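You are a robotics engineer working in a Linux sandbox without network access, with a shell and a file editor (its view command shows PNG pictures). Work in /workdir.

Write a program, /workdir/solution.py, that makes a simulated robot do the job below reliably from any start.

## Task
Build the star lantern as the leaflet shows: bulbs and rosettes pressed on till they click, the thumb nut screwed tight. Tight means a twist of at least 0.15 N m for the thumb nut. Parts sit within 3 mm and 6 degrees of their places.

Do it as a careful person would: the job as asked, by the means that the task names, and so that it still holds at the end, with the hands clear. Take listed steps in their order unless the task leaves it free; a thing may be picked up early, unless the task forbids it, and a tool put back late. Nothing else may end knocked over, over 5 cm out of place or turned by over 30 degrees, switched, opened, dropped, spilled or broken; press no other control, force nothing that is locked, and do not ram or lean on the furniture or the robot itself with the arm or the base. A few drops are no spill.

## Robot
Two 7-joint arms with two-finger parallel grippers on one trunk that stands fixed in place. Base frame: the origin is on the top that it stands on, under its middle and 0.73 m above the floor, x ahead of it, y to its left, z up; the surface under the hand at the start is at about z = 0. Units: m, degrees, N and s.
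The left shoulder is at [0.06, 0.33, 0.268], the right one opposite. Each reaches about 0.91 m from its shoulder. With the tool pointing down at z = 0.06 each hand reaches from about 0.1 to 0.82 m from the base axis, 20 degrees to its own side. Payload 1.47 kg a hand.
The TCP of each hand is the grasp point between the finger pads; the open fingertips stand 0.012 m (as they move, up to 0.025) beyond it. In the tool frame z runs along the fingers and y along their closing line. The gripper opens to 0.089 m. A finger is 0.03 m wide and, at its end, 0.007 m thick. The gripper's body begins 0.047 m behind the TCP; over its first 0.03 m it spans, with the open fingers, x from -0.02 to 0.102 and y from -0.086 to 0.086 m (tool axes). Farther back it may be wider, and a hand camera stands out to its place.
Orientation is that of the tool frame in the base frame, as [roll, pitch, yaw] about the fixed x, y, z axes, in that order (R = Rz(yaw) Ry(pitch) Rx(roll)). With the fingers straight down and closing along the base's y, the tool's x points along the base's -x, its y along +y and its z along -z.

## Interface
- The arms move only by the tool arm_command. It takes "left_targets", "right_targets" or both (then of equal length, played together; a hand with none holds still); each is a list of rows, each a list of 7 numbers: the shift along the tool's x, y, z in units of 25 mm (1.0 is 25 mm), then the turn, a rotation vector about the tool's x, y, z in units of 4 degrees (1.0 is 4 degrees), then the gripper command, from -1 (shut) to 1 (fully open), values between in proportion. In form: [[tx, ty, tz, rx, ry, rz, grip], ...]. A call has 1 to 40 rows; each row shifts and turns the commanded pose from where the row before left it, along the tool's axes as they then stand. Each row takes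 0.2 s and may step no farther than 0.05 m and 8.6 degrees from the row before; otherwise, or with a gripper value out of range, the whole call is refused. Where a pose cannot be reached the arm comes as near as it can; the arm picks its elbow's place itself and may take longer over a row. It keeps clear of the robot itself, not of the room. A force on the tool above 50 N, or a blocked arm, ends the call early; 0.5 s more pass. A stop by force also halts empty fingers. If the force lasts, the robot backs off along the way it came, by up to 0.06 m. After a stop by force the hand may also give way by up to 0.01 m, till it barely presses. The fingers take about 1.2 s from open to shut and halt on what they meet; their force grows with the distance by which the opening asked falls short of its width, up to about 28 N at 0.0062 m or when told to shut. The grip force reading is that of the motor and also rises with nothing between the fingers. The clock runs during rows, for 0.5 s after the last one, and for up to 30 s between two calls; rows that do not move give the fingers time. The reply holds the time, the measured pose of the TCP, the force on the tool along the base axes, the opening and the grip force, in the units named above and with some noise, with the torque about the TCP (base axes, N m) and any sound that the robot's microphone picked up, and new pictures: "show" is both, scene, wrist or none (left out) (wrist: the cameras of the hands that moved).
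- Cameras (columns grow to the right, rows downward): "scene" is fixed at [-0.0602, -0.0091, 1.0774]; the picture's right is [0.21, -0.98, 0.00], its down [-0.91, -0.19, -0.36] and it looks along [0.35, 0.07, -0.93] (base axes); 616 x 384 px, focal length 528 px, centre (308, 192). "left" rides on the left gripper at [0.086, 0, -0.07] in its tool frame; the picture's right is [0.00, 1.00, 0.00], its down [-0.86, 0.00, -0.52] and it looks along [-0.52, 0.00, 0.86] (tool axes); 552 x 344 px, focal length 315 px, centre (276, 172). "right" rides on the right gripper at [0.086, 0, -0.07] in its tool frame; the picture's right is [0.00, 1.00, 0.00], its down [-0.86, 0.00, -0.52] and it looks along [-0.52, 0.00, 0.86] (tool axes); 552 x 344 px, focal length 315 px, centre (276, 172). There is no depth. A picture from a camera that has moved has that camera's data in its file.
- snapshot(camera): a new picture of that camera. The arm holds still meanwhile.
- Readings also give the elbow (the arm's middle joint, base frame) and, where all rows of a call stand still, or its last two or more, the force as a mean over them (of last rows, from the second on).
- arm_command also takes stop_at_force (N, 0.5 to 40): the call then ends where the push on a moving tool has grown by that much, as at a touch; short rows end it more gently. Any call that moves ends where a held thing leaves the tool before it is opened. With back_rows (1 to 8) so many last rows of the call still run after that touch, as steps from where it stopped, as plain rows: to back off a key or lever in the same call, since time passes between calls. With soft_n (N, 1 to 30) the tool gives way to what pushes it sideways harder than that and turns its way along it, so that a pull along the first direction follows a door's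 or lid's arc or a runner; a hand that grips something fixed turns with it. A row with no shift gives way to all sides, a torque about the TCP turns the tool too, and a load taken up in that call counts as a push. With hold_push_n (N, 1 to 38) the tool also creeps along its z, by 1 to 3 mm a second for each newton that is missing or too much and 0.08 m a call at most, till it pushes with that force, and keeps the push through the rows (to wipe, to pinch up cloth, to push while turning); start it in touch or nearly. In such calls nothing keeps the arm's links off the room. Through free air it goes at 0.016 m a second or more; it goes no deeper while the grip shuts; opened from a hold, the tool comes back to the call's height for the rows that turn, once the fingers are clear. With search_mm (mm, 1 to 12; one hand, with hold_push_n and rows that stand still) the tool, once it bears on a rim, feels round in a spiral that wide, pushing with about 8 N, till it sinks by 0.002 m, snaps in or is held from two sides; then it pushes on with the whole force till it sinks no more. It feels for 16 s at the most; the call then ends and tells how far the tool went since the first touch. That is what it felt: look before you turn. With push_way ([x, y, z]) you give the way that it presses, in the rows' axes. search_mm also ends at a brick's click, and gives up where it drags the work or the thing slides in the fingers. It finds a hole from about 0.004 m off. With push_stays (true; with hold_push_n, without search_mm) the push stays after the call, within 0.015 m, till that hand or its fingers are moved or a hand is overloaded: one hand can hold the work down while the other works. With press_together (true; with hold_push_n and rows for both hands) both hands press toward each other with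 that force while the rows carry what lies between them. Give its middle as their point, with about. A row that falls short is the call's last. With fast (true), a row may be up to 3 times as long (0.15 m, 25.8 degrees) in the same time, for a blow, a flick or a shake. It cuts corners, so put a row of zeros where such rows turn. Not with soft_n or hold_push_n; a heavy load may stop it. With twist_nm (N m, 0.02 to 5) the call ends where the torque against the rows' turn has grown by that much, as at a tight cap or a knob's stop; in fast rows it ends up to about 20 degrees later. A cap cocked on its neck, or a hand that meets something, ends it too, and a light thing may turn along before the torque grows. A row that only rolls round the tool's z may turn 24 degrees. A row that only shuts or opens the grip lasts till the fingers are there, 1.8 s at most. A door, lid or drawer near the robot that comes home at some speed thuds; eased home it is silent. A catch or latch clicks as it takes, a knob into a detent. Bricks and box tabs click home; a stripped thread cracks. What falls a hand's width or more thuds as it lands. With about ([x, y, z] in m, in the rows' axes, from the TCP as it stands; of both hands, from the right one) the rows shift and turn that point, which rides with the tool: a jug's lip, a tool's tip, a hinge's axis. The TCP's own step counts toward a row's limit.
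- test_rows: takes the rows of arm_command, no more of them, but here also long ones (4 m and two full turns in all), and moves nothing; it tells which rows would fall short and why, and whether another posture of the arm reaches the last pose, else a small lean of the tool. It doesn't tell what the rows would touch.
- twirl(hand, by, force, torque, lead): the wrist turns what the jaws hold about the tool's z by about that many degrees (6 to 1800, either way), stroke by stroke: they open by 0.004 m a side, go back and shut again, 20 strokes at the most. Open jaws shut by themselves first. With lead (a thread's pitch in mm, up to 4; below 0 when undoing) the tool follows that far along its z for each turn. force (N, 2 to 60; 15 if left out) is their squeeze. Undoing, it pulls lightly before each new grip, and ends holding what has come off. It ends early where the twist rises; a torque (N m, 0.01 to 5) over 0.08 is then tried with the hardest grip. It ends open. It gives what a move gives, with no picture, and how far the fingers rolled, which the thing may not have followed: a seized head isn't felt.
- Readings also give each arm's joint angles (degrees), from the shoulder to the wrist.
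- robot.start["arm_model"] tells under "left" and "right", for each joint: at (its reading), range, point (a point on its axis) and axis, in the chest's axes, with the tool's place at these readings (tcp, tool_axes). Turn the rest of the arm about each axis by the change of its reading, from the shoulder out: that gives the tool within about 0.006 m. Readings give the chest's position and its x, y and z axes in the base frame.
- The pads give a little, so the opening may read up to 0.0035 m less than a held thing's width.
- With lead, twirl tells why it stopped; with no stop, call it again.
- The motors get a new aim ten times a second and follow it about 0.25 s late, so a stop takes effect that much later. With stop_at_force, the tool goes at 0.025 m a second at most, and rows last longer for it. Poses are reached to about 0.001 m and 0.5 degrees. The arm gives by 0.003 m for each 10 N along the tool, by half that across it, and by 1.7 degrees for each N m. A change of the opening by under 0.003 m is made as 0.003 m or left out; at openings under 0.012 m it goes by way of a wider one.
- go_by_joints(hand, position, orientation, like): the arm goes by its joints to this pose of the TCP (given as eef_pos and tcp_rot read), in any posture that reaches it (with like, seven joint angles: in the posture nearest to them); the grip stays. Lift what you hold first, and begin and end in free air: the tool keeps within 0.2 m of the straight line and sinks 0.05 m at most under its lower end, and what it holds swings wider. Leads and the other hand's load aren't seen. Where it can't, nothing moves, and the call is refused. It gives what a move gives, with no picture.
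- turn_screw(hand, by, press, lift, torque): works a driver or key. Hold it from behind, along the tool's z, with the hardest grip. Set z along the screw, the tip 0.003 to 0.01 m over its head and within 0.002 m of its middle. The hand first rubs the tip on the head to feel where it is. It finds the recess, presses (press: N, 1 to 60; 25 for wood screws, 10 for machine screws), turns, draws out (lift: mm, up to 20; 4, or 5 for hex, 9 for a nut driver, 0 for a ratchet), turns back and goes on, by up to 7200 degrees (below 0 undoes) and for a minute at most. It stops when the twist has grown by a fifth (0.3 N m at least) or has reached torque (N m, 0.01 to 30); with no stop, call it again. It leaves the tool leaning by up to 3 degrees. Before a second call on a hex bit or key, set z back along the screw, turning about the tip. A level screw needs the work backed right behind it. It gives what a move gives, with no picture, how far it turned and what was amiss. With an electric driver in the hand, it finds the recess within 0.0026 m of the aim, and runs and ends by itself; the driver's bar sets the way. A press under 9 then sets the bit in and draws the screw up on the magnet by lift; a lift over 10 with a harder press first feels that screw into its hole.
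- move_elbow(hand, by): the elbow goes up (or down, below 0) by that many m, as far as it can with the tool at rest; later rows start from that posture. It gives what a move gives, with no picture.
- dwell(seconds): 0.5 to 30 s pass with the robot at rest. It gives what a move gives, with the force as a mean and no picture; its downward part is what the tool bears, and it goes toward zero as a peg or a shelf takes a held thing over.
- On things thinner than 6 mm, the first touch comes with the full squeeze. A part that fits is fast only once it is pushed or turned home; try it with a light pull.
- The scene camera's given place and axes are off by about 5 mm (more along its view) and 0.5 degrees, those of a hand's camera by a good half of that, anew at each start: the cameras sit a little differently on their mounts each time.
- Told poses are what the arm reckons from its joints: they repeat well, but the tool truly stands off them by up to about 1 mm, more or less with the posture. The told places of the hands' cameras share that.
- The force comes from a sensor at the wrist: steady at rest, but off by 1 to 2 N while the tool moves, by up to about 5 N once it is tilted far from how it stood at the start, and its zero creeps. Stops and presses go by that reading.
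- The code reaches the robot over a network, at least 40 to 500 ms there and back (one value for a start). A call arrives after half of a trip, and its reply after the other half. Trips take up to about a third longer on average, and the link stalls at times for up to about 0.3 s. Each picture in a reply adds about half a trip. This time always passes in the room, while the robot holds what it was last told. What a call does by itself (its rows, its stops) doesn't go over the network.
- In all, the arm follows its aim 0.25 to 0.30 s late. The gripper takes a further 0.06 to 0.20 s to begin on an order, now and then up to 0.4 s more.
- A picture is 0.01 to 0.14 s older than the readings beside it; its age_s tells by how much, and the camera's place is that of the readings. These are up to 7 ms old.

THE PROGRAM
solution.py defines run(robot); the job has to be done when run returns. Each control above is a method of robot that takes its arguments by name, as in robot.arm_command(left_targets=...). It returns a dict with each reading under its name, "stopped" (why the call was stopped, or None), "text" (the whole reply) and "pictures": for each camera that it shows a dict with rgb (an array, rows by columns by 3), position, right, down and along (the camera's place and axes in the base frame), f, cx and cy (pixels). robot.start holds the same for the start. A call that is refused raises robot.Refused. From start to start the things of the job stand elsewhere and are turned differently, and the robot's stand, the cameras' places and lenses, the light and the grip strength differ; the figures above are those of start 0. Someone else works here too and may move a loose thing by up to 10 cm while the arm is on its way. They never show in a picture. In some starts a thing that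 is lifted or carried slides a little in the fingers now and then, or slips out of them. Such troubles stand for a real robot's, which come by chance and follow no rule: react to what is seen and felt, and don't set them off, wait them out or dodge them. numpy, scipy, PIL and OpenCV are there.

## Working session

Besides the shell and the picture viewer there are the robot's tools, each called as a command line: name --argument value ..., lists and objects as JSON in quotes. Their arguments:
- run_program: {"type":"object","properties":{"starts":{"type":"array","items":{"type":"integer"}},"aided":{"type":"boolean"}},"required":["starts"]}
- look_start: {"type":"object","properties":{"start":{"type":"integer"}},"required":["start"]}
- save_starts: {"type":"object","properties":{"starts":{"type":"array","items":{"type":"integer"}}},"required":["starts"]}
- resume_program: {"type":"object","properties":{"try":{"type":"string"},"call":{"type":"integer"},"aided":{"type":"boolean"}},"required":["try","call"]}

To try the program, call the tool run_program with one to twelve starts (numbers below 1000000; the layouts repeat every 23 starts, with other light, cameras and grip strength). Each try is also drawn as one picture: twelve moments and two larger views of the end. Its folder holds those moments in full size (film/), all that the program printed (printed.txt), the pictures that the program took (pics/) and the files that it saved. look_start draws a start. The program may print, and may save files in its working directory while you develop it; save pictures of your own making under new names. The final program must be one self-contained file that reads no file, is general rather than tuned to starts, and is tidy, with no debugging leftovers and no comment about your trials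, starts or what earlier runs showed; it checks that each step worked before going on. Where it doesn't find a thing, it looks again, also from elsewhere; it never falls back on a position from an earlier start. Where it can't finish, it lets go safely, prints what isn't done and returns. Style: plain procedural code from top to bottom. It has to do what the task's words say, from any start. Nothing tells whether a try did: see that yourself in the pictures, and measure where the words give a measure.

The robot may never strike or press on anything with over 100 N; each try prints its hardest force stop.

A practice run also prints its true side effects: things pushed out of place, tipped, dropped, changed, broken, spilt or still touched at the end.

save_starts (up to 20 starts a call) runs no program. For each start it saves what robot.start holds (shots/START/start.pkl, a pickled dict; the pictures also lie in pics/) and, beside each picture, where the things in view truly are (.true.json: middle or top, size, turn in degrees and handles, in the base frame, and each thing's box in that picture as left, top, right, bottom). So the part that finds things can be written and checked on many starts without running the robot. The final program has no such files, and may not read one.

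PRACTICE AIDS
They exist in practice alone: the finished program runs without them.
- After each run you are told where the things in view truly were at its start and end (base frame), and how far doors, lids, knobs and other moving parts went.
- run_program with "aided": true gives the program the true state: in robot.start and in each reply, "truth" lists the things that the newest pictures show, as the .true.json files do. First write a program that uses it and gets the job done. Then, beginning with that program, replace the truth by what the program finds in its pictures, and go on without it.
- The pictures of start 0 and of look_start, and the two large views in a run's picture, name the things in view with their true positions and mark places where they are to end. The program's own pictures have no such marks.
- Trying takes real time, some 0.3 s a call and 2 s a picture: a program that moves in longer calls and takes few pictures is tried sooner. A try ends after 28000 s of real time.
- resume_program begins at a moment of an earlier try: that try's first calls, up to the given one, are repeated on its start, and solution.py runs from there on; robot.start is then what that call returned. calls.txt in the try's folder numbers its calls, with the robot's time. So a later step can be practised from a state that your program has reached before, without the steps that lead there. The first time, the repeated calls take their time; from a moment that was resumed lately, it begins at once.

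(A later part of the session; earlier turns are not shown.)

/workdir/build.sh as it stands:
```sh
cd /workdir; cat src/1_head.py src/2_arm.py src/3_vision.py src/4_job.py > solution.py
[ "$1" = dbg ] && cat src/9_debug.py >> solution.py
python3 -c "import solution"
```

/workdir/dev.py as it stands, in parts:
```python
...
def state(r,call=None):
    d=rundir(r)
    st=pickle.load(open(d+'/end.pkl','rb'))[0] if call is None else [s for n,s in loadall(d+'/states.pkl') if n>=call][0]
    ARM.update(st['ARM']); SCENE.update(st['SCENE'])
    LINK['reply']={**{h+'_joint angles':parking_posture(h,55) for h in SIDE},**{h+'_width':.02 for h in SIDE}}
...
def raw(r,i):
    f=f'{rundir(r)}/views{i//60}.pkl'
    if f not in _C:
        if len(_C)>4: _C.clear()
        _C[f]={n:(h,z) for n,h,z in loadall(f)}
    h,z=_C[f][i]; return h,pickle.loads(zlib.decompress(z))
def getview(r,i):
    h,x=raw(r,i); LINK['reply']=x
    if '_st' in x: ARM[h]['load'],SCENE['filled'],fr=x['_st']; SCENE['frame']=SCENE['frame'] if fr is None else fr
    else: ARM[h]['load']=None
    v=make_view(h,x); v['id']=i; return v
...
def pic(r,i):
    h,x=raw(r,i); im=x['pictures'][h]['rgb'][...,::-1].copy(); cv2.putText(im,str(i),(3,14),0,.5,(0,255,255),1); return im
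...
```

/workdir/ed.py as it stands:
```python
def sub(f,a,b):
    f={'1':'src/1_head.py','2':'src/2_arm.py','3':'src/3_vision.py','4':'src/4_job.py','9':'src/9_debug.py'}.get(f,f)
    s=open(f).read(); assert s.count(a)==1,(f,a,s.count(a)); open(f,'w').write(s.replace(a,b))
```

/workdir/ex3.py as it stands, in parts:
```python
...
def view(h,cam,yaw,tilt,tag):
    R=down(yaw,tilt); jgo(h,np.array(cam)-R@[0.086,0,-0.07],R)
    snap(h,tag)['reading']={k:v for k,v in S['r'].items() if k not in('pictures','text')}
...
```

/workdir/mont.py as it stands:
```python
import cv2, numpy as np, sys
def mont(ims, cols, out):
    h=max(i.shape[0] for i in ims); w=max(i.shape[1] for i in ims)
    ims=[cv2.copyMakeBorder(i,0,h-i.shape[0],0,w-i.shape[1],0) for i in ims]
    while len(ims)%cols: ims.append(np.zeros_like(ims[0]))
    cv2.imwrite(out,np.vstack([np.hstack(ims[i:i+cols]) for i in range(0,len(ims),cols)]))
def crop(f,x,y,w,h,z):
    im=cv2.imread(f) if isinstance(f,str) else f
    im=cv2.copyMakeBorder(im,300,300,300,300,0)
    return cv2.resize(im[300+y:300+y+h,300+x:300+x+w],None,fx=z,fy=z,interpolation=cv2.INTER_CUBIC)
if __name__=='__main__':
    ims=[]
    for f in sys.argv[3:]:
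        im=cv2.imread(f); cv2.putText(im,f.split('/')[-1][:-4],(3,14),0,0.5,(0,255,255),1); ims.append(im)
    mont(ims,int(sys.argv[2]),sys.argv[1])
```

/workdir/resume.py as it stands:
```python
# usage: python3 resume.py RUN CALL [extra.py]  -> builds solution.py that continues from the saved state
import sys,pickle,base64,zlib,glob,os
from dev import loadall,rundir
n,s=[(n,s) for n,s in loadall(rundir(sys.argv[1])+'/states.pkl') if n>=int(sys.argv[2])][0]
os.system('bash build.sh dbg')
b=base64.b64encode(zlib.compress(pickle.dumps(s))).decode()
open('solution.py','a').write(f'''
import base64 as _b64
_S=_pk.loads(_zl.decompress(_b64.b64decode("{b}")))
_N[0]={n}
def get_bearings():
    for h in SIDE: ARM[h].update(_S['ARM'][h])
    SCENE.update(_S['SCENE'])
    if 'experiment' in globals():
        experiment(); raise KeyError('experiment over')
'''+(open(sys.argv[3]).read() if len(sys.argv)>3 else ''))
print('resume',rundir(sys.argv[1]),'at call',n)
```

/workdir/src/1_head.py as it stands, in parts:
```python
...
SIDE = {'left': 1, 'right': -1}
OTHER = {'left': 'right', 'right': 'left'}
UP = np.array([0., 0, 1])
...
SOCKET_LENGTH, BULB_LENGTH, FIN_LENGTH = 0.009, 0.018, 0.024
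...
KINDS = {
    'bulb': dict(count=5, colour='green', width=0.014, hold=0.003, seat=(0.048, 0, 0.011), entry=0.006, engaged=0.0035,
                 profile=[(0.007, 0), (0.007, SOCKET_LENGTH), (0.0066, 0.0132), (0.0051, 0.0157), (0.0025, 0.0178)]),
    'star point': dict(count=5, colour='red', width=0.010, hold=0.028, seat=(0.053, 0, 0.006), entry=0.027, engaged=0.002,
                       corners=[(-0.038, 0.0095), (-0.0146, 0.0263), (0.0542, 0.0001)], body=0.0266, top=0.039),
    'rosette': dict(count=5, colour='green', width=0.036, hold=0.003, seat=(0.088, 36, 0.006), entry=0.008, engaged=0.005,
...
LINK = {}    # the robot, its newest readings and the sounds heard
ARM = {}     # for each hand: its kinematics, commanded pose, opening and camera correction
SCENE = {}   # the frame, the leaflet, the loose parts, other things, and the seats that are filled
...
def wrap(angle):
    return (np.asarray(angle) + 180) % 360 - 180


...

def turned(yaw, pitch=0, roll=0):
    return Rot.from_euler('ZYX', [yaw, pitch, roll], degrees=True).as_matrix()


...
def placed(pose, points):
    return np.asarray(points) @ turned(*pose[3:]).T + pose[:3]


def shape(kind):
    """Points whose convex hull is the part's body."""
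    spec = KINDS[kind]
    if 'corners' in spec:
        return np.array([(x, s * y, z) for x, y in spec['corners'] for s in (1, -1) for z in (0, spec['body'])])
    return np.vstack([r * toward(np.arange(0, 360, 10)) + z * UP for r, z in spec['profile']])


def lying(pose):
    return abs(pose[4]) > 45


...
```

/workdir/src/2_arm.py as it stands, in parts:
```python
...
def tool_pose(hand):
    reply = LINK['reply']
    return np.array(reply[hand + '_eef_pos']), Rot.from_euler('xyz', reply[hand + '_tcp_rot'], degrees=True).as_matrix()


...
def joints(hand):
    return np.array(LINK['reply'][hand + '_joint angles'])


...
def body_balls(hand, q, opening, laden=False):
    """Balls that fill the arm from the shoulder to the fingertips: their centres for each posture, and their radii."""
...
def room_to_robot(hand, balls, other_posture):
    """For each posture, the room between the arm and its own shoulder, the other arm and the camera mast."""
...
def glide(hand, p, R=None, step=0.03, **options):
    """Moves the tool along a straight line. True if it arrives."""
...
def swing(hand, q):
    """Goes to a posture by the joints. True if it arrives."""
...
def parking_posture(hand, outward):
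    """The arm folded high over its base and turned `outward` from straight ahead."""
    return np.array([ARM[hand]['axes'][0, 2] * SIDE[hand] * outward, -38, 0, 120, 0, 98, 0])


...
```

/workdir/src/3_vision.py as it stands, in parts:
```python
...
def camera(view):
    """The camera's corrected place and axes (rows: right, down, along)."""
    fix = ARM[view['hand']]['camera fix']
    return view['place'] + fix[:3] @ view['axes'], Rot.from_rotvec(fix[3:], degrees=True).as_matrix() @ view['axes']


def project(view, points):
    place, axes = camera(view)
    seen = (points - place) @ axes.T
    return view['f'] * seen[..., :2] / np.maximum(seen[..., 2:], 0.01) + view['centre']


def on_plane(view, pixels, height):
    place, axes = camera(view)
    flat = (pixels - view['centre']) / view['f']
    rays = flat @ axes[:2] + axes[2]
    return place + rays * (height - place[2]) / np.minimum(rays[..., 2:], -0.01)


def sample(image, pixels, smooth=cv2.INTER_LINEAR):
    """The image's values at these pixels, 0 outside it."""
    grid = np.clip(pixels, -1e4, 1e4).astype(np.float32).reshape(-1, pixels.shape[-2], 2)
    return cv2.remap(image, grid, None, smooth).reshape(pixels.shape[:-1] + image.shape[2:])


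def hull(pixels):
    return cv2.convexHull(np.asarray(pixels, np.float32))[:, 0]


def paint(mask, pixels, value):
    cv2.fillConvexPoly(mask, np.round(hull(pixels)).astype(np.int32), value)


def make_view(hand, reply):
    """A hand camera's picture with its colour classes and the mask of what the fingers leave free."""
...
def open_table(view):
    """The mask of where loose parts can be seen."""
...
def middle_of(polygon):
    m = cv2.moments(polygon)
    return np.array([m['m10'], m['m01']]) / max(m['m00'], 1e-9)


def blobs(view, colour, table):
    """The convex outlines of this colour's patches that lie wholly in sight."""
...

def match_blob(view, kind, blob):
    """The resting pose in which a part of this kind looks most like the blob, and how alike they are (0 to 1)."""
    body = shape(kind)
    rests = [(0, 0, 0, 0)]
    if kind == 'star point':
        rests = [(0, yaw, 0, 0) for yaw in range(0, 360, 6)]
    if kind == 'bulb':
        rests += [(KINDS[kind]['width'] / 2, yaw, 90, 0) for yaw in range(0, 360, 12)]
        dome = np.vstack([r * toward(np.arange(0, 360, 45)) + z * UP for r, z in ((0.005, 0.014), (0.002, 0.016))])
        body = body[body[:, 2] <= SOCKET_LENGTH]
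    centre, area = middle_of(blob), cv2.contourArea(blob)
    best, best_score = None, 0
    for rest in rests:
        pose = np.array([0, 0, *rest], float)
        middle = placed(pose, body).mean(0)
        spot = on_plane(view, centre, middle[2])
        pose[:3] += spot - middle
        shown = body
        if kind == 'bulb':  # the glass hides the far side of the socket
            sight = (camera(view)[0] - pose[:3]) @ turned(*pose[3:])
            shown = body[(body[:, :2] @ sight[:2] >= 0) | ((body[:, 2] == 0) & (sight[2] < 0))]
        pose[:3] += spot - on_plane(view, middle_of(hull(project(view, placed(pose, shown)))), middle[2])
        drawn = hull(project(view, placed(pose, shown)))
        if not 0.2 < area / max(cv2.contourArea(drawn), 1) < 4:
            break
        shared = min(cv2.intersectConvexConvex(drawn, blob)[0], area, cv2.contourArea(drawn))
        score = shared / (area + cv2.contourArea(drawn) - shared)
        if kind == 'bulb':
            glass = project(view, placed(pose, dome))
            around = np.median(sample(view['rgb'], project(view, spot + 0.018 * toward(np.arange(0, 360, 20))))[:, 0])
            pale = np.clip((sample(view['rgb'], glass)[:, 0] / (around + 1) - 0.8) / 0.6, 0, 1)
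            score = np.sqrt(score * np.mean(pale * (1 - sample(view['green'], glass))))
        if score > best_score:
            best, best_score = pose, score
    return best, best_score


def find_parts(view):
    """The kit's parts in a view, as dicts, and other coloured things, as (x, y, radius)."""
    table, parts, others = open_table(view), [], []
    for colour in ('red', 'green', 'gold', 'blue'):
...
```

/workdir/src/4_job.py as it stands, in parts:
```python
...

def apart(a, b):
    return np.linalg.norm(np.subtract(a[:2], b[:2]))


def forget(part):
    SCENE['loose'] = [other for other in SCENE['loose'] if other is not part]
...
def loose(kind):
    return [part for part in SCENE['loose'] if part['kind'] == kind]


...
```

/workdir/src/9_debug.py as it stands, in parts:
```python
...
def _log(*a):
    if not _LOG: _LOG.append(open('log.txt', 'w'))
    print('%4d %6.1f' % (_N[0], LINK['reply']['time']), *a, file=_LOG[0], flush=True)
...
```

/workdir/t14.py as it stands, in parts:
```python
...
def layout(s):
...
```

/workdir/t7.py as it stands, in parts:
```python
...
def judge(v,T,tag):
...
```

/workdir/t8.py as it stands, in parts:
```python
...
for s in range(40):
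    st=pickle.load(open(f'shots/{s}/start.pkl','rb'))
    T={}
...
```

```bash
cd /workdir && bash build.sh dbg && cat > sm.sh <<'E'
# short summary of a log
grep -E 'PICK|picked|SET_DOWN|PUT_ON|REFIND|SURVEY|short|heard|end press|end tight|Error|REFUSED|fall short|left the' runs/*$1/log.txt | cut -c1-${2:-110} | sed 's/  */ /g'
E
```

```text
(no output)
```

run_program --starts '[0,10]'

```text
start 0: the program ran to its end; ended at 370 s after 253 calls; force stops 0; side effects: star bulb3 is still touched; picture: runs/009_start0/film.png
truly, at the start (base frame, m): lantern frame middle [0.35, 0.098, 0.029], turned -84.0 degrees; star point middle [0.383, -0.225, 0.019], turned 2.0 degrees; star point middle [0.132, -0.033, 0.019], turned -92.0 degrees; star point middle [0.273, -0.361, 0.019], turned -167.0 degrees; star point middle [0.412, -0.071, 0.019], turned 8.0 degrees; star point middle [0.166, -0.156, 0.019], turned -110.0 degrees; centre disc middle [0.398, -0.372, 0.006], turned 48.0 degrees; rosette middle [0.234, 0.292, 0.009], turned -133.0 degrees; plug-in bulb middle [0.216, 0.229, 0.007], turned 48.0 degrees; rosette middle [0.514, 0.468, 0.009], turned -152.0 degrees; plug-in bulb middle [0.126, 0.199, 0.007], turned 57.0 degrees; rosette middle [0.38, 0.469, 0.009], turned -144.0 degrees; plug-in bulb middle [0.429, 0.358, 0.007], turned 37.0 degrees; rosette middle [0.088, 0.13, 0.009], turned -43.0 degrees; plug-in bulb middle [0.39, 0.319, 0.007], turned -23.0 degrees; rosette middle [0.438, 0.268, 0.009], turned -88.0 degrees
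truly, at the end (base frame, m): lantern frame middle [0.345, 0.1, 0.029], turned -83.0 degrees; star point middle [0.383, -0.225, 0.019], turned 2.0 degrees; star point middle [0.132, -0.033, 0.019], turned -92.0 degrees; star point middle [0.273, -0.361, 0.019], turned -167.0 degrees; star point middle [0.412, -0.071, 0.019], turned 8.0 degrees; star point middle [0.166, -0.156, 0.019], turned -110.0 degrees; centre disc middle [0.398, -0.372, 0.006], turned 48.0 degrees; plug-in bulb middle [0.245, -0.214, 0.007], turned -151.0 degrees; rosette middle [0.514, 0.468, 0.009], turned -152.0 degrees; plug-in bulb middle [0.126, 0.199, 0.007], turned 57.0 degrees; rosette middle [0.38, 0.469, 0.009], turned -144.0 degrees; plug-in bulb middle [0.244, -0.282, 0.115], turned -80.0 degrees; rosette middle [0.088, 0.13, 0.009], turned -43.0 degrees; plug-in bulb middle [0.257, -0.199, 0.009], turned 52.0 degrees
Traceback (most recent call last):
  File "solution.py", line 1196, in run
    try: _run(_Spy(robot))
         ~~~~^^^^^^^^^^^^^
  File "solution.py", line 1132, in run
    build()
    ~~~~~^^
  File "solution.py", line 1116, in build
    set_down(hand)
    ~~~~~~~~^^^^^^
  File "solution.py", line 1150, in g
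    r = f(*a, **k)
  File "solution.py", line 1012, in set_down
    raise RuntimeError('there is no room to set down a %s' % kind)
RuntimeError: there is no room to set down a bulb

filled 1 cpu 23

start 10: the program ran to its end; ended at 773 s after 429 calls; force stops 0; side effects: none; picture: runs/009_start10/film.png
truly, at the start (base frame, m): lantern frame middle [0.367, 0.02, 0.029], turned -91.0 degrees; star point middle [0.273, -0.336, 0.019], turned -43.0 degrees; star point middle [0.129, -0.082, 0.019], turned -110.0 degrees; star point middle [0.365, -0.401, 0.019], turned 86.0 degrees; star point middle [0.322, -0.177, 0.019], turned 106.0 degrees; star point middle [0.471, -0.398, 0.019], turned -161.0 degrees; centre disc middle [0.068, -0.236, 0.006], turned -161.0 degrees; plug-in bulb middle [0.113, 0.055, 0.007], turned 136.0 degrees; rosette middle [0.18, 0.172, 0.009], turned -86.0 degrees; plug-in bulb middle [0.439, 0.165, 0.007], turned -97.0 degrees; rosette middle [0.087, 0.171, 0.009], turned -162.0 degrees; plug-in bulb middle [0.242, 0.412, 0.007], turned -24.0 degrees; plug-in bulb middle [0.485, 0.18, 0.007], turned 103.0 degrees; rosette middle [0.34, 0.404, 0.009], turned 133.0 degrees; plug-in bulb middle [0.211, 0.047, 0.007], turned -175.0 degrees; rosette middle [0.495, 0.318, 0.009], turned -130.0 degrees
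truly, at the end (base frame, m): lantern frame middle [0.352, 0.002, 0.029], turned -94.0 degrees; star point middle [0.273, -0.336, 0.019], turned -43.0 degrees; star point middle [0.129, -0.082, 0.019], turned -110.0 degrees; star point middle [0.322, -0.177, 0.019], turned 106.0 degrees; centre disc middle [0.068, -0.236, 0.006], turned -161.0 degrees; plug-in bulb middle [0.361, 0.048, 0.02], turned 60.0 degrees; rosette middle [0.18, 0.172, 0.009], turned -86.0 degrees; plug-in bulb middle [0.436, -0.166, 0.009], turned 88.0 degrees; rosette middle [0.087, 0.171, 0.009], turned -162.0 degrees; plug-in bulb middle [0.355, -0.043, 0.02], turned 154.0 degrees; rosette middle [0.169, 0.367, 0.009], turned -62.0 degrees; plug-in bulb middle [0.377, 0.287, 0.009], turned -52.0 degrees; rosette middle [0.34, 0.404, 0.009], turned 133.0 degrees; plug-in bulb middle [0.391, 0.0, 0.02], turned -84.0 degrees; rosette middle [0.495, 0.318, 0.009], turned -130.0 degrees; thumb nut middle [0.173, -0.209, 0.012], turned -99.0 degrees
Traceback (most recent call last):
  File "solution.py", line 1196, in run
    try: _run(_Spy(robot))
         ~~~~^^^^^^^^^^^^^
  File "solution.py", line 1132, in run
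    build()
    ~~~~~^^
  File "solution.py", line 1113, in build
    search(kind)
    ~~~~~~^^^^^^
  File "solution.py", line 819, in search
    raise RuntimeError('a %s is not to be found' % kind)
RuntimeError: a bulb is not to be found

filled 3 cpu 32
```

```bash
cd /workdir && bash sm.sh 009_start0 | tr '\n' ';'; echo; echo; bash sm.sh 009_start10 | tr '\n' ';'; tail -30 runs/009_start0/log.txt | head -14 | cut -c1-200
```

```text
 2 2.7 SURVEY_VIEWS 0; 61 83.6 PICK bulb [207.8 225.1 7. 24. 90. 0. ]; 72 103.6 picked right [ 8.6 9. 23.9]; 72 103.6 SET_DOWN right; 78 115.1 PICK bulb [315. 275. 7. 30. 90. 0.]; 88 128.8 picked right [-18.3 -0. 21.2]; 88 128.8 SET_DOWN right; 95 144.5 PICK bulb [345. 380. 0. 120. 0. 0.]; 106 161.9 picked left [-0.3 0. 28.5]; 106 161.9 PUT_ON left; 113 171.7 short 1.8; 113 171.7 short 1.8; 115 175.4 . arm_c l [351.6 142.9 36.5] F [-0.6, 0.2, 38.1] w 14.0 {'hold_push_n': 38, 'soft_n': 2} hea; 116 181.1 end press_home True; 119 185.2 PICK bulb [382.9 322.1 7. 336. 90. 0. ]; 129 198.9 picked left [-0.6 9. 21.6]; 129 198.9 SET_DOWN left; 135 212.8 PICK bulb [ 315. -145. 7. 240. 90. 0.]; 145 226.6 picked left [-17.6 0. 21. ]; 145 226.6 SET_DOWN left; 152 241.3 PICK bulb [ 255. -205. 0. 240. 0. 0.]; 161 251.8 picked None FAILED; 161 251.8 PICK bulb [421.8 353.5 7. 24. 90. 0. ]; 173 268.7 picked left [-17.8 0. 23.2]; 173 268.7 SET_DOWN left; 180 282.4 PICK bulb [ 255. -205. 0. 240. 0. 0.]; 189 293.2 picked None FAILED; 189 293.2 PICK bulb [215.5 449.4 7. 264. 90. 0. ]; 199 308.4 picked left [ 9.6 -9. 22.9]; 199 308.4 SET_DOWN left; 205 321.2 PICK bulb [ 285. -115. 7. 240. 90. 0.]; 215 334.7 picked left [-17.2 -0. 21.6]; 215 334.7 SET_DOWN left; 222 346.7 PICK bulb [ 255. -205. 0. 240. 0. 0.]; 227 353.1 picked None FAILED; 227 353.1 PICK bulb [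 224.1 -286.4 7. 192. 90. 0. ]; 237 366.6 picked left [-18.3 0. 19.7]; 237 366.6 SET_DOWN left; 237 366.6 REFUSED go_by_joints it found no way there; nothing moved; 237 366.6 REFUSED go_by_joints it found no way there; nothing moved; 237 366.6 REFUSED go_by_joints it found no way there; nothing moved; 237 366.6 REFUSED go_by_joints it found no way there; nothing moved; 237 366.6 REFUSED go_by_joints it found no way there; nothing moved; 237 366.6 REFUSED go_by_joints it found no way there; nothing moved; 237 366.6 REFUSED go_by_joints it found no way there; nothing moved; 237 366.6 REFUSED go_by_joints it found no way there; nothing moved; 237 366.6 REFUSED go_by_joints it found no way there; nothing moved; 237 366.6 REFUSED go_by_joints it found no way there; nothing moved; 237 366.6 REFUSED go_by_joints it found no way there; nothing moved; 237 366.6 REFUSED go_by_joints it found no way there; nothing moved; 237 366.6 REFUSED go_by_joints it found no way there; nothing moved; 237 366.6 REFUSED go_by_joints it found no way there; nothing moved; 237 366.6 REFUSED go_by_joints it found no way there; nothing moved; 237 366.6 REFUSED go_by_joints it found no way there; nothing moved; raise RuntimeError('there is no room to set down a %s' % kind);RuntimeError: there is no room to set down a bulb;

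 2 4.3 SURVEY_VIEWS 0; 61 104.8 PICK bulb [220.3 46.4 7. 180. 90. 0. ]; 72 127.3 picked right [-17.6 0. 21.6]; 72 127.3 SET_DOWN right; 79 143.6 PICK bulb [285. 215. 0. 150. 0. 0.]; 88 156.1 picked None FAILED; 88 156.1 PICK bulb [439.5 174.9 7. 264. 90. 0. ]; 99 176.8 picked left [-17.1 0. 22.3]; 99 176.8 SET_DOWN left; 105 192.3 PICK bulb [ 435. -175. 0. 270. 0. 0.]; 114 208.1 picked None FAILED; 114 208.1 PICK bulb [289.9 210.6 -0. 0. 0. 0. ]; 122 221.5 picked None FAILED; 122 221.5 PICK bulb [232. 414.4 7. 348. 90. 0. ]; 134 245.3 picked left [ 0.4 0. 26.4]; 134 245.3 SET_DOWN left; 140 260.0 PICK bulb [375. 290. 7. 330. 90. 0.]; 150 276.0 picked left [-18.8 -0. 22.1]; 150 276.0 SET_DOWN left; 156 289.1 PICK bulb [ 435. -175. 0. 270. 0. 0.]; 165 304.6 picked None FAILED; 165 304.6 PICK bulb [291.2 212.3 0. 0. 0. 0. ]; 175 323.9 picked right [-0.5 0. 28.3]; 175 323.9 PUT_ON right; 185 339.1 short 1.0; 185 339.1 short 1.0; 193 357.6 . arm_c r [407.2 25.2 44.4] F [1.6, 2.6, 37.3] w 0.0 {'hold_push_n': 38, 'soft_n': 2} heard; 193 362.6 end press_home True; 196 367.5 PICK bulb [488. 170.2 7. 96. 90. 0. ]; 206 386.2 picked right [-17.5 -0. 21.8]; 206 386.2 SET_DOWN right; 213 402.8 PICK bulb [375. 290. 0. 120. 0. 0.]; 222 416.4 picked None FAILED; 222 416.4 PICK bulb [119. 47.4 7. 132. 90. 0. ]; 233 438.0 picked left [-17.7 -0. 21.5]; 233 438.0 SET_DOWN left; 239 452.9 PICK bulb [435. 215. 0. 240. 0. 0.]; 250 471.1 picked left [ 0.1 0. 26.9]; 250 471.1 PUT_ON left; 258 483.5 short 1.3; 258 483.5 short 1.3; 259 483.5 . arm_c l [362.8 47.7 38.1] F [-0.9, 0.8, 19.9] w 14.1 {'hold_push_n': 20, 'soft_n': 2} hea; 260 489.7 end press_home True; 263 494.4 PICK bulb [376.1 285.1 0. 0. 0. 0. ]; 272 510.4 picked None FAILED; 272 510.4 PICK bulb [ 473.3 -190.1 7. 240. 90. 0. ]; 283 532.5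 picked left [-17. -0. 22.2]; 283 532.5 SET_DOWN left; 289 548.3 PICK bulb [ 420. -280. 0. 270. 0. 0.]; 301 572.2 picked right [ 0.1 -0. 28.3]; 301 572.2 PUT_ON right; 311 589.1 short 1.3; 311 589.1 short 1.3; 312 589.1 . arm_c r [355.7 -42.3 39.4] F [-2.1, -3.0, 21.3] w 14.1 {'hold_push_n': 20, 'soft_n': 2} he; 313 595.5 end press_home True; 316 600.3 PICK bulb [ 436.4 -168.3 0. 0. 0. 0. ]; 324 611.2 picked None FAILED; 324 611.2 SURVEY_VIEWS 0; 351 650.8 SURVEY_VIEWS 1; 377 691.0 SURVEY_VIEWS -1; 403 733.2 SURVEY_VIEWS 2; raise RuntimeError('a %s is not to be found' % kind);RuntimeError: a bulb is not to be found; 237  366.6     REFUSED go_by_joints it found no way there; nothing moved
 237  366.6     REFUSED go_by_joints it found no way there; nothing moved
 237  366.6     REFUSED go_by_joints it found no way there; nothing moved
 237  366.6     REFUSED go_by_joints it found no way there; nothing moved
 237  366.6     REFUSED go_by_joints it found no way there; nothing moved
 237  366.6     REFUSED go_by_joints it found no way there; nothing moved
 237  366.6     REFUSED go_by_joints it found no way there; nothing moved
 237  366.6     REFUSED go_by_joints it found no way there; nothing moved
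 237  366.6     REFUSED go_by_joints it found no way there; nothing moved
 237  366.6     REFUSED go_by_joints it found no way there; nothing moved
 237  366.6     REFUSED go_by_joints it found no way there; nothing moved
 237  366.6     REFUSED go_by_joints it found no way there; nothing moved
 237  366.6     REFUSED go_by_joints it found no way there; nothing moved
 237  366.6     REFUSED go_by_joints it found no way there; nothing moved
```

```bash
cd /workdir && cat > lg.sh <<'E'
# log between calls
awk -v a=$2 -v b=$3 '$1+0>=a && $1+0<=b' runs/*$1/log.txt | grep -v loose | sed -E "s/ +/ /g; s/\{'show': 'wrist'\}//; s/^ ?([0-9]+) [0-9.]+/\1/; s/\. arm_c //" | uniq | cut -c1-${4:-190}
E
bash lg.sh 009_start0 153 161; bash lg.sh 009_start0 227 237 | head -22; bash lg.sh 009_start10 0 400 | grep -B6 FAILED | grep 'fit bulb'
```

```text
153 l [ 258.8 -197.6 140.1] F [-0.7, 0.3, -0.3] w 24.8 
154 . go_by l [ 218. -163.3 199.2] F [-0.3, -0.1, -0.6] w 24.8 [ 55 11 7 112 31 62 -136] 
155 . go_by l [ 255.7 -204.6 140. ] F [-0.4, 0.2, -0.8] w 24.8 [ 67 24 3 100 -2 56 -139] 
157 l [ 255.2 -204.8 140.4] F [-0.1, 0.1, -0.6] w 24.8  
157 view 32 left
157 ranked 72 -> 45 [('l', 0.07, None, None)]
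158 l [ 255.2 -204.8 140.4] F [-0.1, 0.1, -0.6] w 14.0 
159 . go_by l [ 324.4 -186.4 258.2] F [-0.3, -0.3, -0.6] w 14.0 [ 53 28 1 76 23 86 -115] 
161 l [ 324.8 -186.3 258.5] F [-0.2, -0.1, -0.5] w 14.0  
161 view 33 left
161 picked None FAILED
161 PICK bulb [421.8 353.5 7. 24. 90. 0. ]
161 ranked 40 -> 16 [('l', 2.58, 0, 0)]
227 l [ 255.1 -204.6 139.8] F [-0.2, 0.0, -0.5] w 24.8  
227 view 42 left
227 fit bulb [42] [ 239.2 -212. 7. 9.2 90. 0. ] moved [ -3.2 -2.9 -0. -14.8 0. 0. ] share 0.50
227 picked None FAILED
227 PICK bulb [ 224.1 -286.4 7. 192. 90. 0. ]
227 ranked 40 -> 8 [('l', 4.02, 0, 20)]
228 . go_by r [ 309.2 -420.3 408.7] F [-0.2, -0.3, -0.1] w 20.9 [-19 -38 -1 120 0 98 0] 
229 . go_by l [ 243.1 -282.3 139.7] F [-0.1, 0.0, -0.5] w 24.8 [ 64 42 4 73 18 70 -108] 
231 l [ 243.1 -282.1 139.8] F [-0.2, 0.0, -0.6] w 24.8  
231 view 43 left
231 fit bulb [43] [ 223.7 -286. 7. 190.1 90. 0. ] moved [-0.4 -0. 0. -1.9 0. 0. ] share 0.95
231 ranked 1 -> 1 [('l', 0.55, 0, 20)]
232 l [ 213.8 -287.6 58.5] F [-0.2, -0.1, -0.6] w 24.8 
233 l [ 213.8 -287.5 58.5] F [-0.2, -0.2, -0.6] w 24.8  
233 view 44 left
233 fit bulb [43, 44] [ 223.6 -285.5 7. 190.7 90. 0. ] moved [-0.1 0.5 0. 0.6 0. 0. ] share 0.94
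234 l [ 213.6 -287.4 32. ] F [-0.1, -0.1, -0.5] w 24.8 {'stop_at_force': 4} 
235 l [ 213.5 -287.4 31.8] F [-0.3, 0.0, -0.4] w 14.0 
236 l [ 213.4 -286.9 58.9] F [-0.2, -0.4, -1.0] w 14.0 
237 l [ 243.1 -282.3 139.9] F [-0.1, -0.2, -1.0] w 14.0 
237 picked left [-18.3 0. 19.7]
237 SET_DOWN left
```

```bash
cd /workdir && bash lg.sh 009_start10 0 400 | grep -B8 FAILED | grep -E 'view|fit' | tr '\n' ';'; cat > t11.py <<'E'
from dev import *
r='009_start0'; state(r)
ims=[pic(r,i) for i in (32,33,42)]
for i in (32,33):
    v=getview(r,i); T=open_table(v)
    for b in blobs(v,'green',T): print(i,middle_of(b),cv2.contourArea(b),match_blob(v,'bulb',b))
    ims.append(crop(pic(r,i),226,80,100,62,5.52)); ims.append(crop(np.uint8(v['green']*255)[...,None].repeat(3,2),226,80,100,62,5.52))
mont(ims[:5],3,'v/a.png')
E
python3 t11.py; grep -A3 '^237 ' runs/009_start0/calls.txt; python3 - <<'E'
from dev import *
state('009_start0'); print(ARM['left']['range'].tolist()); print(raw('009_start0',44)[1]['left_joint angles'],raw('009_start0',44)[1]['right_joint angles'])
E
```

```text
84 view 21 right;88 view 22 right;110 view 25 right;114 view 26 right;118 view 27 right;122 view 28 right;161 view 33 right;165 view 34 right;218 view 42 right;222 view 43 right;268 view 51 right;272 view 52 right;320 view 60 right;324 view 61 right;32 [279.6 114.3] 65.18002502433956 (array([ 0.3, -0.2,  0. ,  0. ,  0. ,  0. ]), np.float32(0.5026435))
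237 366.6 s arm_command
[[-175.0, 175.0], [-116.0, 118.0], [-175.0, 175.0], [-3.0, 181.0], [-175.0, 175.0], [-95.0, 178.0], [-175.0, 175.0]]
[65.2, 46.5, 6.4, 78.8, 17.9, 59.8, -109.8] [-19.1, -38.1, -0.7, 120.1, -0.2, 97.9, 0.3]
```

View /workdir/v/a.png

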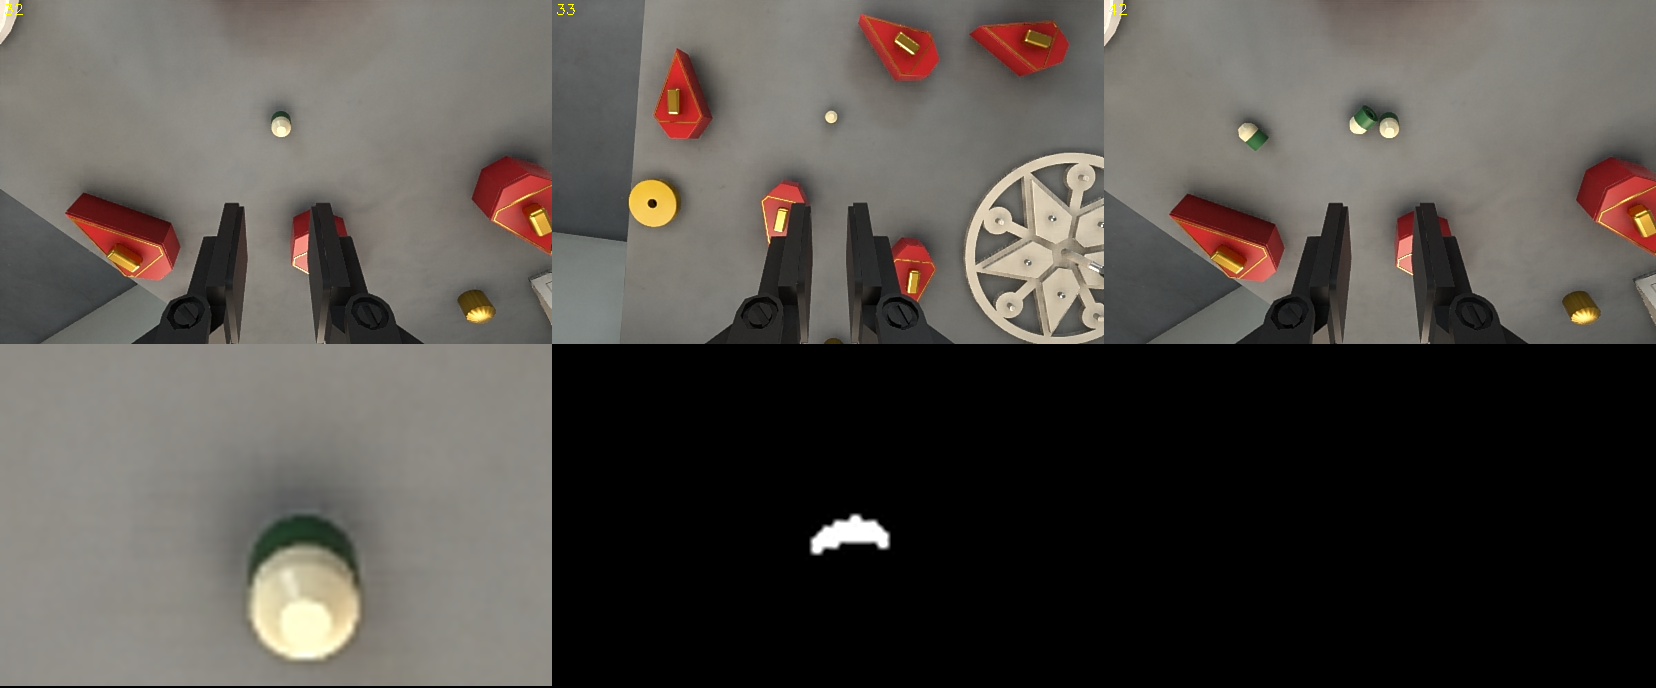

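```bash
cd /workdir && cat > t11.py <<'E'
from dev import *
r='009_start10'; state(r); ims=[]
for i in [21,22,25,26,42,43,60,61]+list(range(62,94)):
    try: v=getview(r,i)
    except KeyError: break
    T=open_table(v)
    for xy in ((.436,-.166),(.377,.287)) if i>22 else ((.29,.211),):
        u=project(v,np.array([[*xy,.005]]))
        if sample(T,u)[0]>.99 and apart(xy,v['place'])<v['place'][2]+.11:
            B=[b for b in blobs(v,'green',T) if np.linalg.norm(middle_of(b)-u[0])<14]
            s=match_blob(v,'bulb',B[0]) if B else (None,-1)
            im=np.uint8(np.clip(v['rgb'][...,::-1],0,255)); o=(u[0]-16).astype(int)
            a=crop(im,*o,32,32,5); m=cv2.resize(v['green'][max(o[1],0):o[1]+32,max(o[0],0):o[0]+32],None,fx=5,fy=5,interpolation=0)
            cv2.drawContours(a,cv2.findContours(np.uint8(m),0,1)[0],-1,(255,0,255))
            cv2.putText(a,'%d %.2f %s'%(i,s[1],'' if s[0] is None else int(s[0][4])),(3,14),0,.5,(0,255,255),1); ims.append(a)
mont(ims[:30],10,'v/a.png')
E
python3 t11.py
```

```text
(no output)
```

View /workdir/v/a.png

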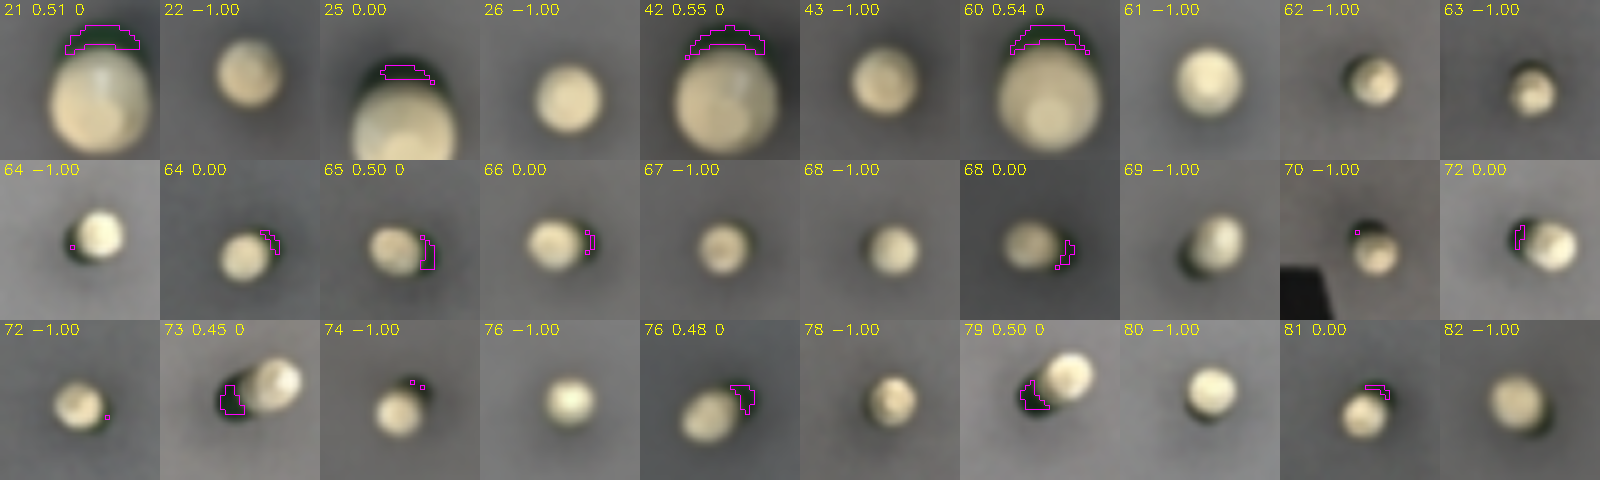

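```bash
cd /workdir && python3 - <<'E'
s=open('src/3_vision.py').read()
s=s[:s.index('def match_blob(')]+'''def match_blob(view, kind, blob):
    """The resting pose in which a part of this kind looks most like the blob, and how alike they are (0 to 1)."""
    body, centre, area = shape(kind), middle_of(blob), cv2.contourArea(blob)
    best, best_score = None, 0
    for yaw in range(0, 360, 6 if kind == 'star point' else 360):
        pose = np.array([0., 0, 0, yaw, 0, 0])
        middle = placed(pose, body).mean(0)
        spot = on_plane(view, centre, middle[2])
        pose[:3] += spot - middle
        pose[:3] += spot - on_plane(view, middle_of(hull(project(view, placed(pose, body)))), middle[2])
        drawn = hull(project(view, placed(pose, body)))
        if not 0.3 < area / max(cv2.contourArea(drawn), 1) < 2.5:
            break
        shared = min(cv2.intersectConvexConvex(drawn, blob)[0], area, cv2.contourArea(drawn))
        score = shared / (area + cv2.contourArea(drawn) - shared)
        if score > best_score:
            best, best_score = pose, score
    return best, best_score


def match_bulb(view, pixel):
    """The pose in which a drawn bulb, standing or lying, looks most like the picture near this pixel, and how alike they are."""
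    spot, body = on_plane(view, pixel, 0.008), shape('bulb')
    cell = 0.0008 * view['f'] / ((spot - view['place']) @ view['axes'][2])
    grid = pixel + cell * np.stack(np.mgrid[-32:33, -32:33][::-1], -1)
    red, green, _ = np.moveaxis(np.log(sample(view['rgb'], grid) + 3), 2, 0)
    patch = np.dstack([np.clip(1.5 * (red - np.median(red)), -0.7, 0.5), np.clip(1.5 * (green - red), -0.7, 0.7)])
    radius = KINDS['bulb']['width'] / 2
    best, best_score = None, 0
    for rest in [(0, 0, 0, 0)] + [(radius, yaw, 90, 0) for yaw in range(0, 360, 12)]:
        pose = np.array([0, 0, *rest], float)
        pose[:2] = (spot - placed(pose, BULB_LENGTH / 2 * UP))[:2]
        halves = [(body[body[:, 2] <= SOCKET_LENGTH], (-0.7, 0.7)), (body[body[:, 2] >= SOCKET_LENGTH], (0.5, 0))]
        glass_nearer = (view['place'] - spot) @ turned(*pose[3:])[:, 2] > 0
        drawn = np.zeros((45, 45, 2), np.float32)
        for half, shade in halves if glass_nearer else halves[::-1]:
            paint(drawn, (project(view, placed(pose, half)) - pixel) / cell + 22, shade)
        _, score, _, corner = cv2.minMaxLoc(cv2.matchTemplate(patch, cv2.GaussianBlur(drawn, (0, 0), 1 + 0.6 / cell), cv2.TM_CCOEFF_NORMED))
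        if score > best_score:
            pose[:3] += on_plane(view, pixel + cell * (np.array(corner) - 10), 0.008) - spot
            best, best_score = pose, score
    return best, best_score


def find_bulbs(view, table):
    """The bulbs in a view, looked for at green patches and at pale spots of their size."""
    size = view['f'] * KINDS['bulb']['width'] / view['place'][2]
    pale = cv2.morphologyEx(np.log(view['grey']), cv2.MORPH_TOPHAT, np.ones((int(2 * size), int(2 * size)))) > 0.25
    bulbs = []
    for mask, least in ((view['green'], 0.08), (pale, 0.15)):
        _, _, stats, middles = cv2.connectedComponentsWithStats(np.uint8(mask * table))
        for (_, _, width, height, area), pixel in zip(stats[1:], middles[1:]):
            if area > least * size ** 2 and max(width, height) < 2.2 * size and in_range(view, pixel):
                pose, score = match_bulb(view, pixel)
                if score > 0.7 and all(apart(pose, bulb['pose']) > 0.008 for bulb in bulbs):
                    bulbs.append(dict(kind='bulb', pose=pose, score=score))
    return bulbs


def in_range(view, pixel):
    """Whether the table at this pixel is seen steeply enough to judge."""
    return apart(on_plane(view, pixel, 0.01), view['place']) < view['place'][2] + 0.11


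def find_parts(view):
    """The kit's parts in a view, as dicts, and other coloured things, as (x, y, radius)."""
    table, parts, others = open_table(view), [], []
    for colour in ('red', 'green', 'gold', 'blue'):
        for blob in blobs(view, colour, table):
            centre = on_plane(view, middle_of(blob), 0.01)
            radius = np.linalg.norm(on_plane(view, blob, 0.01) - centre, axis=1).max()
            if radius < 0.0135:
                continue
            paint(table, blob, 0)
            kinds = [kind for kind in KINDS if kind != 'bulb' and KINDS[kind]['colour'] == colour]
            kind, pose, score = max([(kind, *match_blob(view, kind, blob)) for kind in kinds], key=lambda m: m[2], default=(0, 0, 0))
            if in_range(view, middle_of(blob)) and score > 0.72:
                parts.append(dict(kind=kind, pose=pose, score=score))
            elif in_range(view, middle_of(blob)) and 0.016 < radius < 0.045:
                others.append((*centre[:2], radius))
    return parts + find_bulbs(view, table), others
'''
open('src/3_vision.py','w').write(s)
from ed import sub
sub('4','''def apart(a, b):
    return np.linalg.norm(np.subtract(a[:2], b[:2]))


''','')
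sub('1','''def turned(yaw''','''def apart(a, b):
    return np.linalg.norm(np.subtract(a[:2], b[:2]))


def turned(yaw''')
E
cat > t15.py <<'E'
from t14 import *
import dev
exec(_src_b:=open('src/3_vision.py').read().replace('score > 0.7 and','score > 0.45 and'),dev.__dict__)
good=[];bad=[];miss=[];ims=[];err=[]; t0=time.time(); lum=[]
for s in range(40):
    layout(s); st=pickle.load(open(f'shots/{s}/start.pkl','rb')); LINK['reply']=st
    SCENE['leaflet']=np.r_[SCENE['frame'][:3]+[.17,0,0],0,0,0]
    for h in SIDE:
        ARM[h]['camera fix']=np.zeros(6); v=make_view(h,st); P=[p for p in dev.find_parts(v)[0] if p['kind']=='bulb']; T=open_table(v)
        def show(pose,txt):
            u=project(v,placed(pose,.009*UP)); a=crop(np.uint8(np.clip(v['rgb'][...,::-1],0,255)),*(u-20).astype(int),40,40,3); cv2.putText(a,txt,(1,12),0,.4,(0,255,255),1); ims.append(a)
        for p in P:
            t=[q for q in loose('bulb') if apart(q['pose'],p['pose'])<.022]
            if t:
                good.append(p['score']); err.append(wrap(p['pose'][3]-t[0]['pose'][3]) if lying(p['pose']) else 999)
                if p['score']<.72 or abs(err[-1])>30: show(p['pose'],'T%d %.2f %d'%(s,p['score'],err[-1]))
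            else:
                bad.append(p['score'])
                if p['score']>.6: show(p['pose'],'F%d %.2f %d %.2f'%(s,p['score'],lying(p['pose']),apart(p['pose'],SCENE['frame'])))
        for q in loose('bulb'):
            if sample(T,project(v,placed(q['pose'],1.5*shape('bulb')))).min()>.99 and dev.in_range(v,project(v,q['pose'][:3])) and not any(apart(q['pose'],p['pose'])<.022 for p in P): miss.append(s); show(q['pose'],'MISS%d'%s)
print(len(good),np.percentile(good,[0,2,10,50,90]).round(2).tolist(),np.percentile(np.abs(err),[50,90,98]),len(bad),miss,time.time()-t0,len(ims))
mont(ims[:78],13,'v/a.png')
E
python3 t15.py
```

```text
84 [0.47, 0.56, 0.71, 0.87, 0.92] [  6.   16.  103.4] 240 [] 25.20387101173401 48
```

View /workdir/v/a.png

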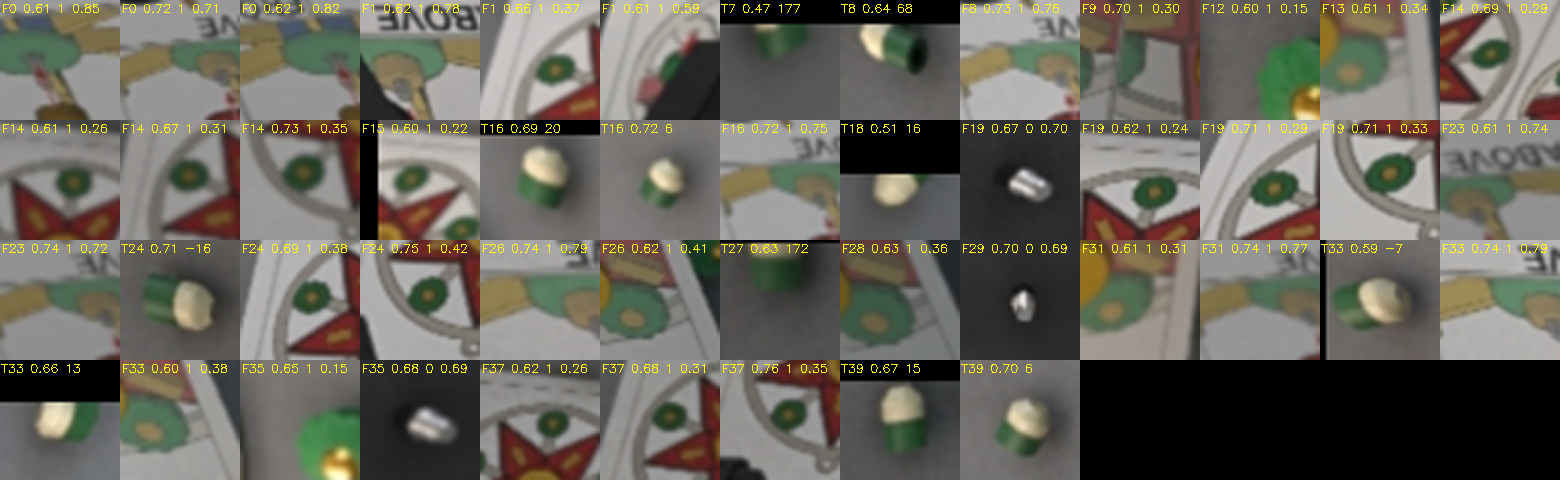

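```bash
cd /workdir && python3 - <<'E'
from ed import sub
sub('3','def match_bulb(view, pixel):','def match_bulb(view, pixel, table):')
sub('3','match_bulb(view, pixel)\n','match_bulb(view, pixel, table)\n')
sub('3','''    patch = np.dstack([np.clip(1.5 * (red - np.median(red)), -0.7, 0.5), np.clip(1.5 * (green - red), -0.7, 0.7)])
''','''    seen = sample(table, grid) > 0.99
    if seen.mean() < 0.7:
        return None, 0
    patch = np.dstack([np.clip(1.5 * (red - np.median(red[seen])), -0.7, 0.5) * seen, np.clip(1.5 * (green - red), -0.7, 0.7) * seen])
''')
E
cat > t11.py <<'E'
from dev import *
import dev
exec(open('src/3_vision.py').read().replace('score > 0.7 and','score > 0.55 and'),dev.__dict__)
r='009_start10'; state(r); ims=[]; good=[]
for i in [21,22,25,26,42,43,60,61]+list(range(62,94)):
    try: v=getview(r,i)
    except KeyError: break
    T=open_table(v); P=[p for p in dev.find_parts(v)[0] if p['kind']=='bulb' and apart(p['pose'],SCENE['frame'])<.6]
    for p in P:
        if any(apart(p['pose'],xy)<.012 for xy in ((.436,-.166),(.377,.287),(.29,.211))) and not lying(p['pose']): good.append(round(p['score'],2)); continue
        if i<60 and p['score']>.8: continue
        u=project(v,placed(p['pose'],.009*UP)); a=crop(np.uint8(np.clip(v['rgb'][...,::-1],0,255)),*(u-20).astype(int),40,40,3); cv2.putText(a,'%d %.2f %d'%(i,p['score'],lying(p['pose'])),(1,12),0,.4,(0,255,255),1); ims.append(a)
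print(good,len(ims))
mont(ims[:39],13,'v/a.png')
E
python3 t11.py
```

```text
[0.83, 0.82, 0.81, 0.89, 0.8, 0.8, 0.87, 0.87, 0.83, 0.81, 0.88, 0.86, 0.91, 0.87, 0.86, 0.89, 0.88, 0.86, 0.86, 0.88, 0.81, 0.84, 0.91, 0.91, 0.81, 0.86, 0.85, 0.87, 0.87, 0.87, 0.86, 0.84, 0.87, 0.88, 0.88, 0.87, 0.89] 4
```

View /workdir/v/a.png

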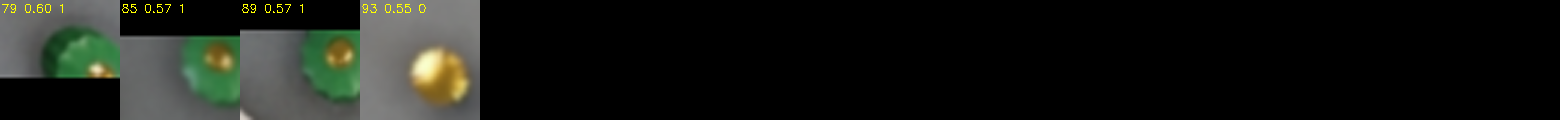

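```bash
cd /workdir && python3 - <<'E'
from ed import sub
sub('3',"if radius < 0.0135:","if radius < (0.014 if colour == 'green' else 0.009):")
sub('9',"_log('    REFUSED', name, e)","_log('    REFUSED', name, k.get('hand'), np.round(k.get('like', 0)), e)")
E
cat > ex5.py <<'E'
def experiment():
    for h in SIDE: ARM[h]['aim']=tool_pose(h)
    ARM['left']['opening']=0
    def rm(): _log('room',[1000*room_to_robot(h,body_balls(h,joints(h),.02),joints(OTHER[h])) for h in SIDE],joints('left'),joints('right'))
    rm()
    _log(swing('right',joints('right')+[-3,0,0,0,0,0,0])); rm()
    _log(swing('left',joints('left')+[-3,0,0,0,0,0,0])); rm()
    for i in range(6):
        a=swing('right',parking_posture('right',55)); _log(a)
        if a: break
        glide('left',ARM['left']['aim'][0]+[0,.01,0]); rm()
    _log(swing('left',joints('left')+[-20,0,0,0,0,0,0])); rm()
E
python3 resume.py 009_start0 227 ex5.py
```

```text
resume runs/009_start0 at call 227
```

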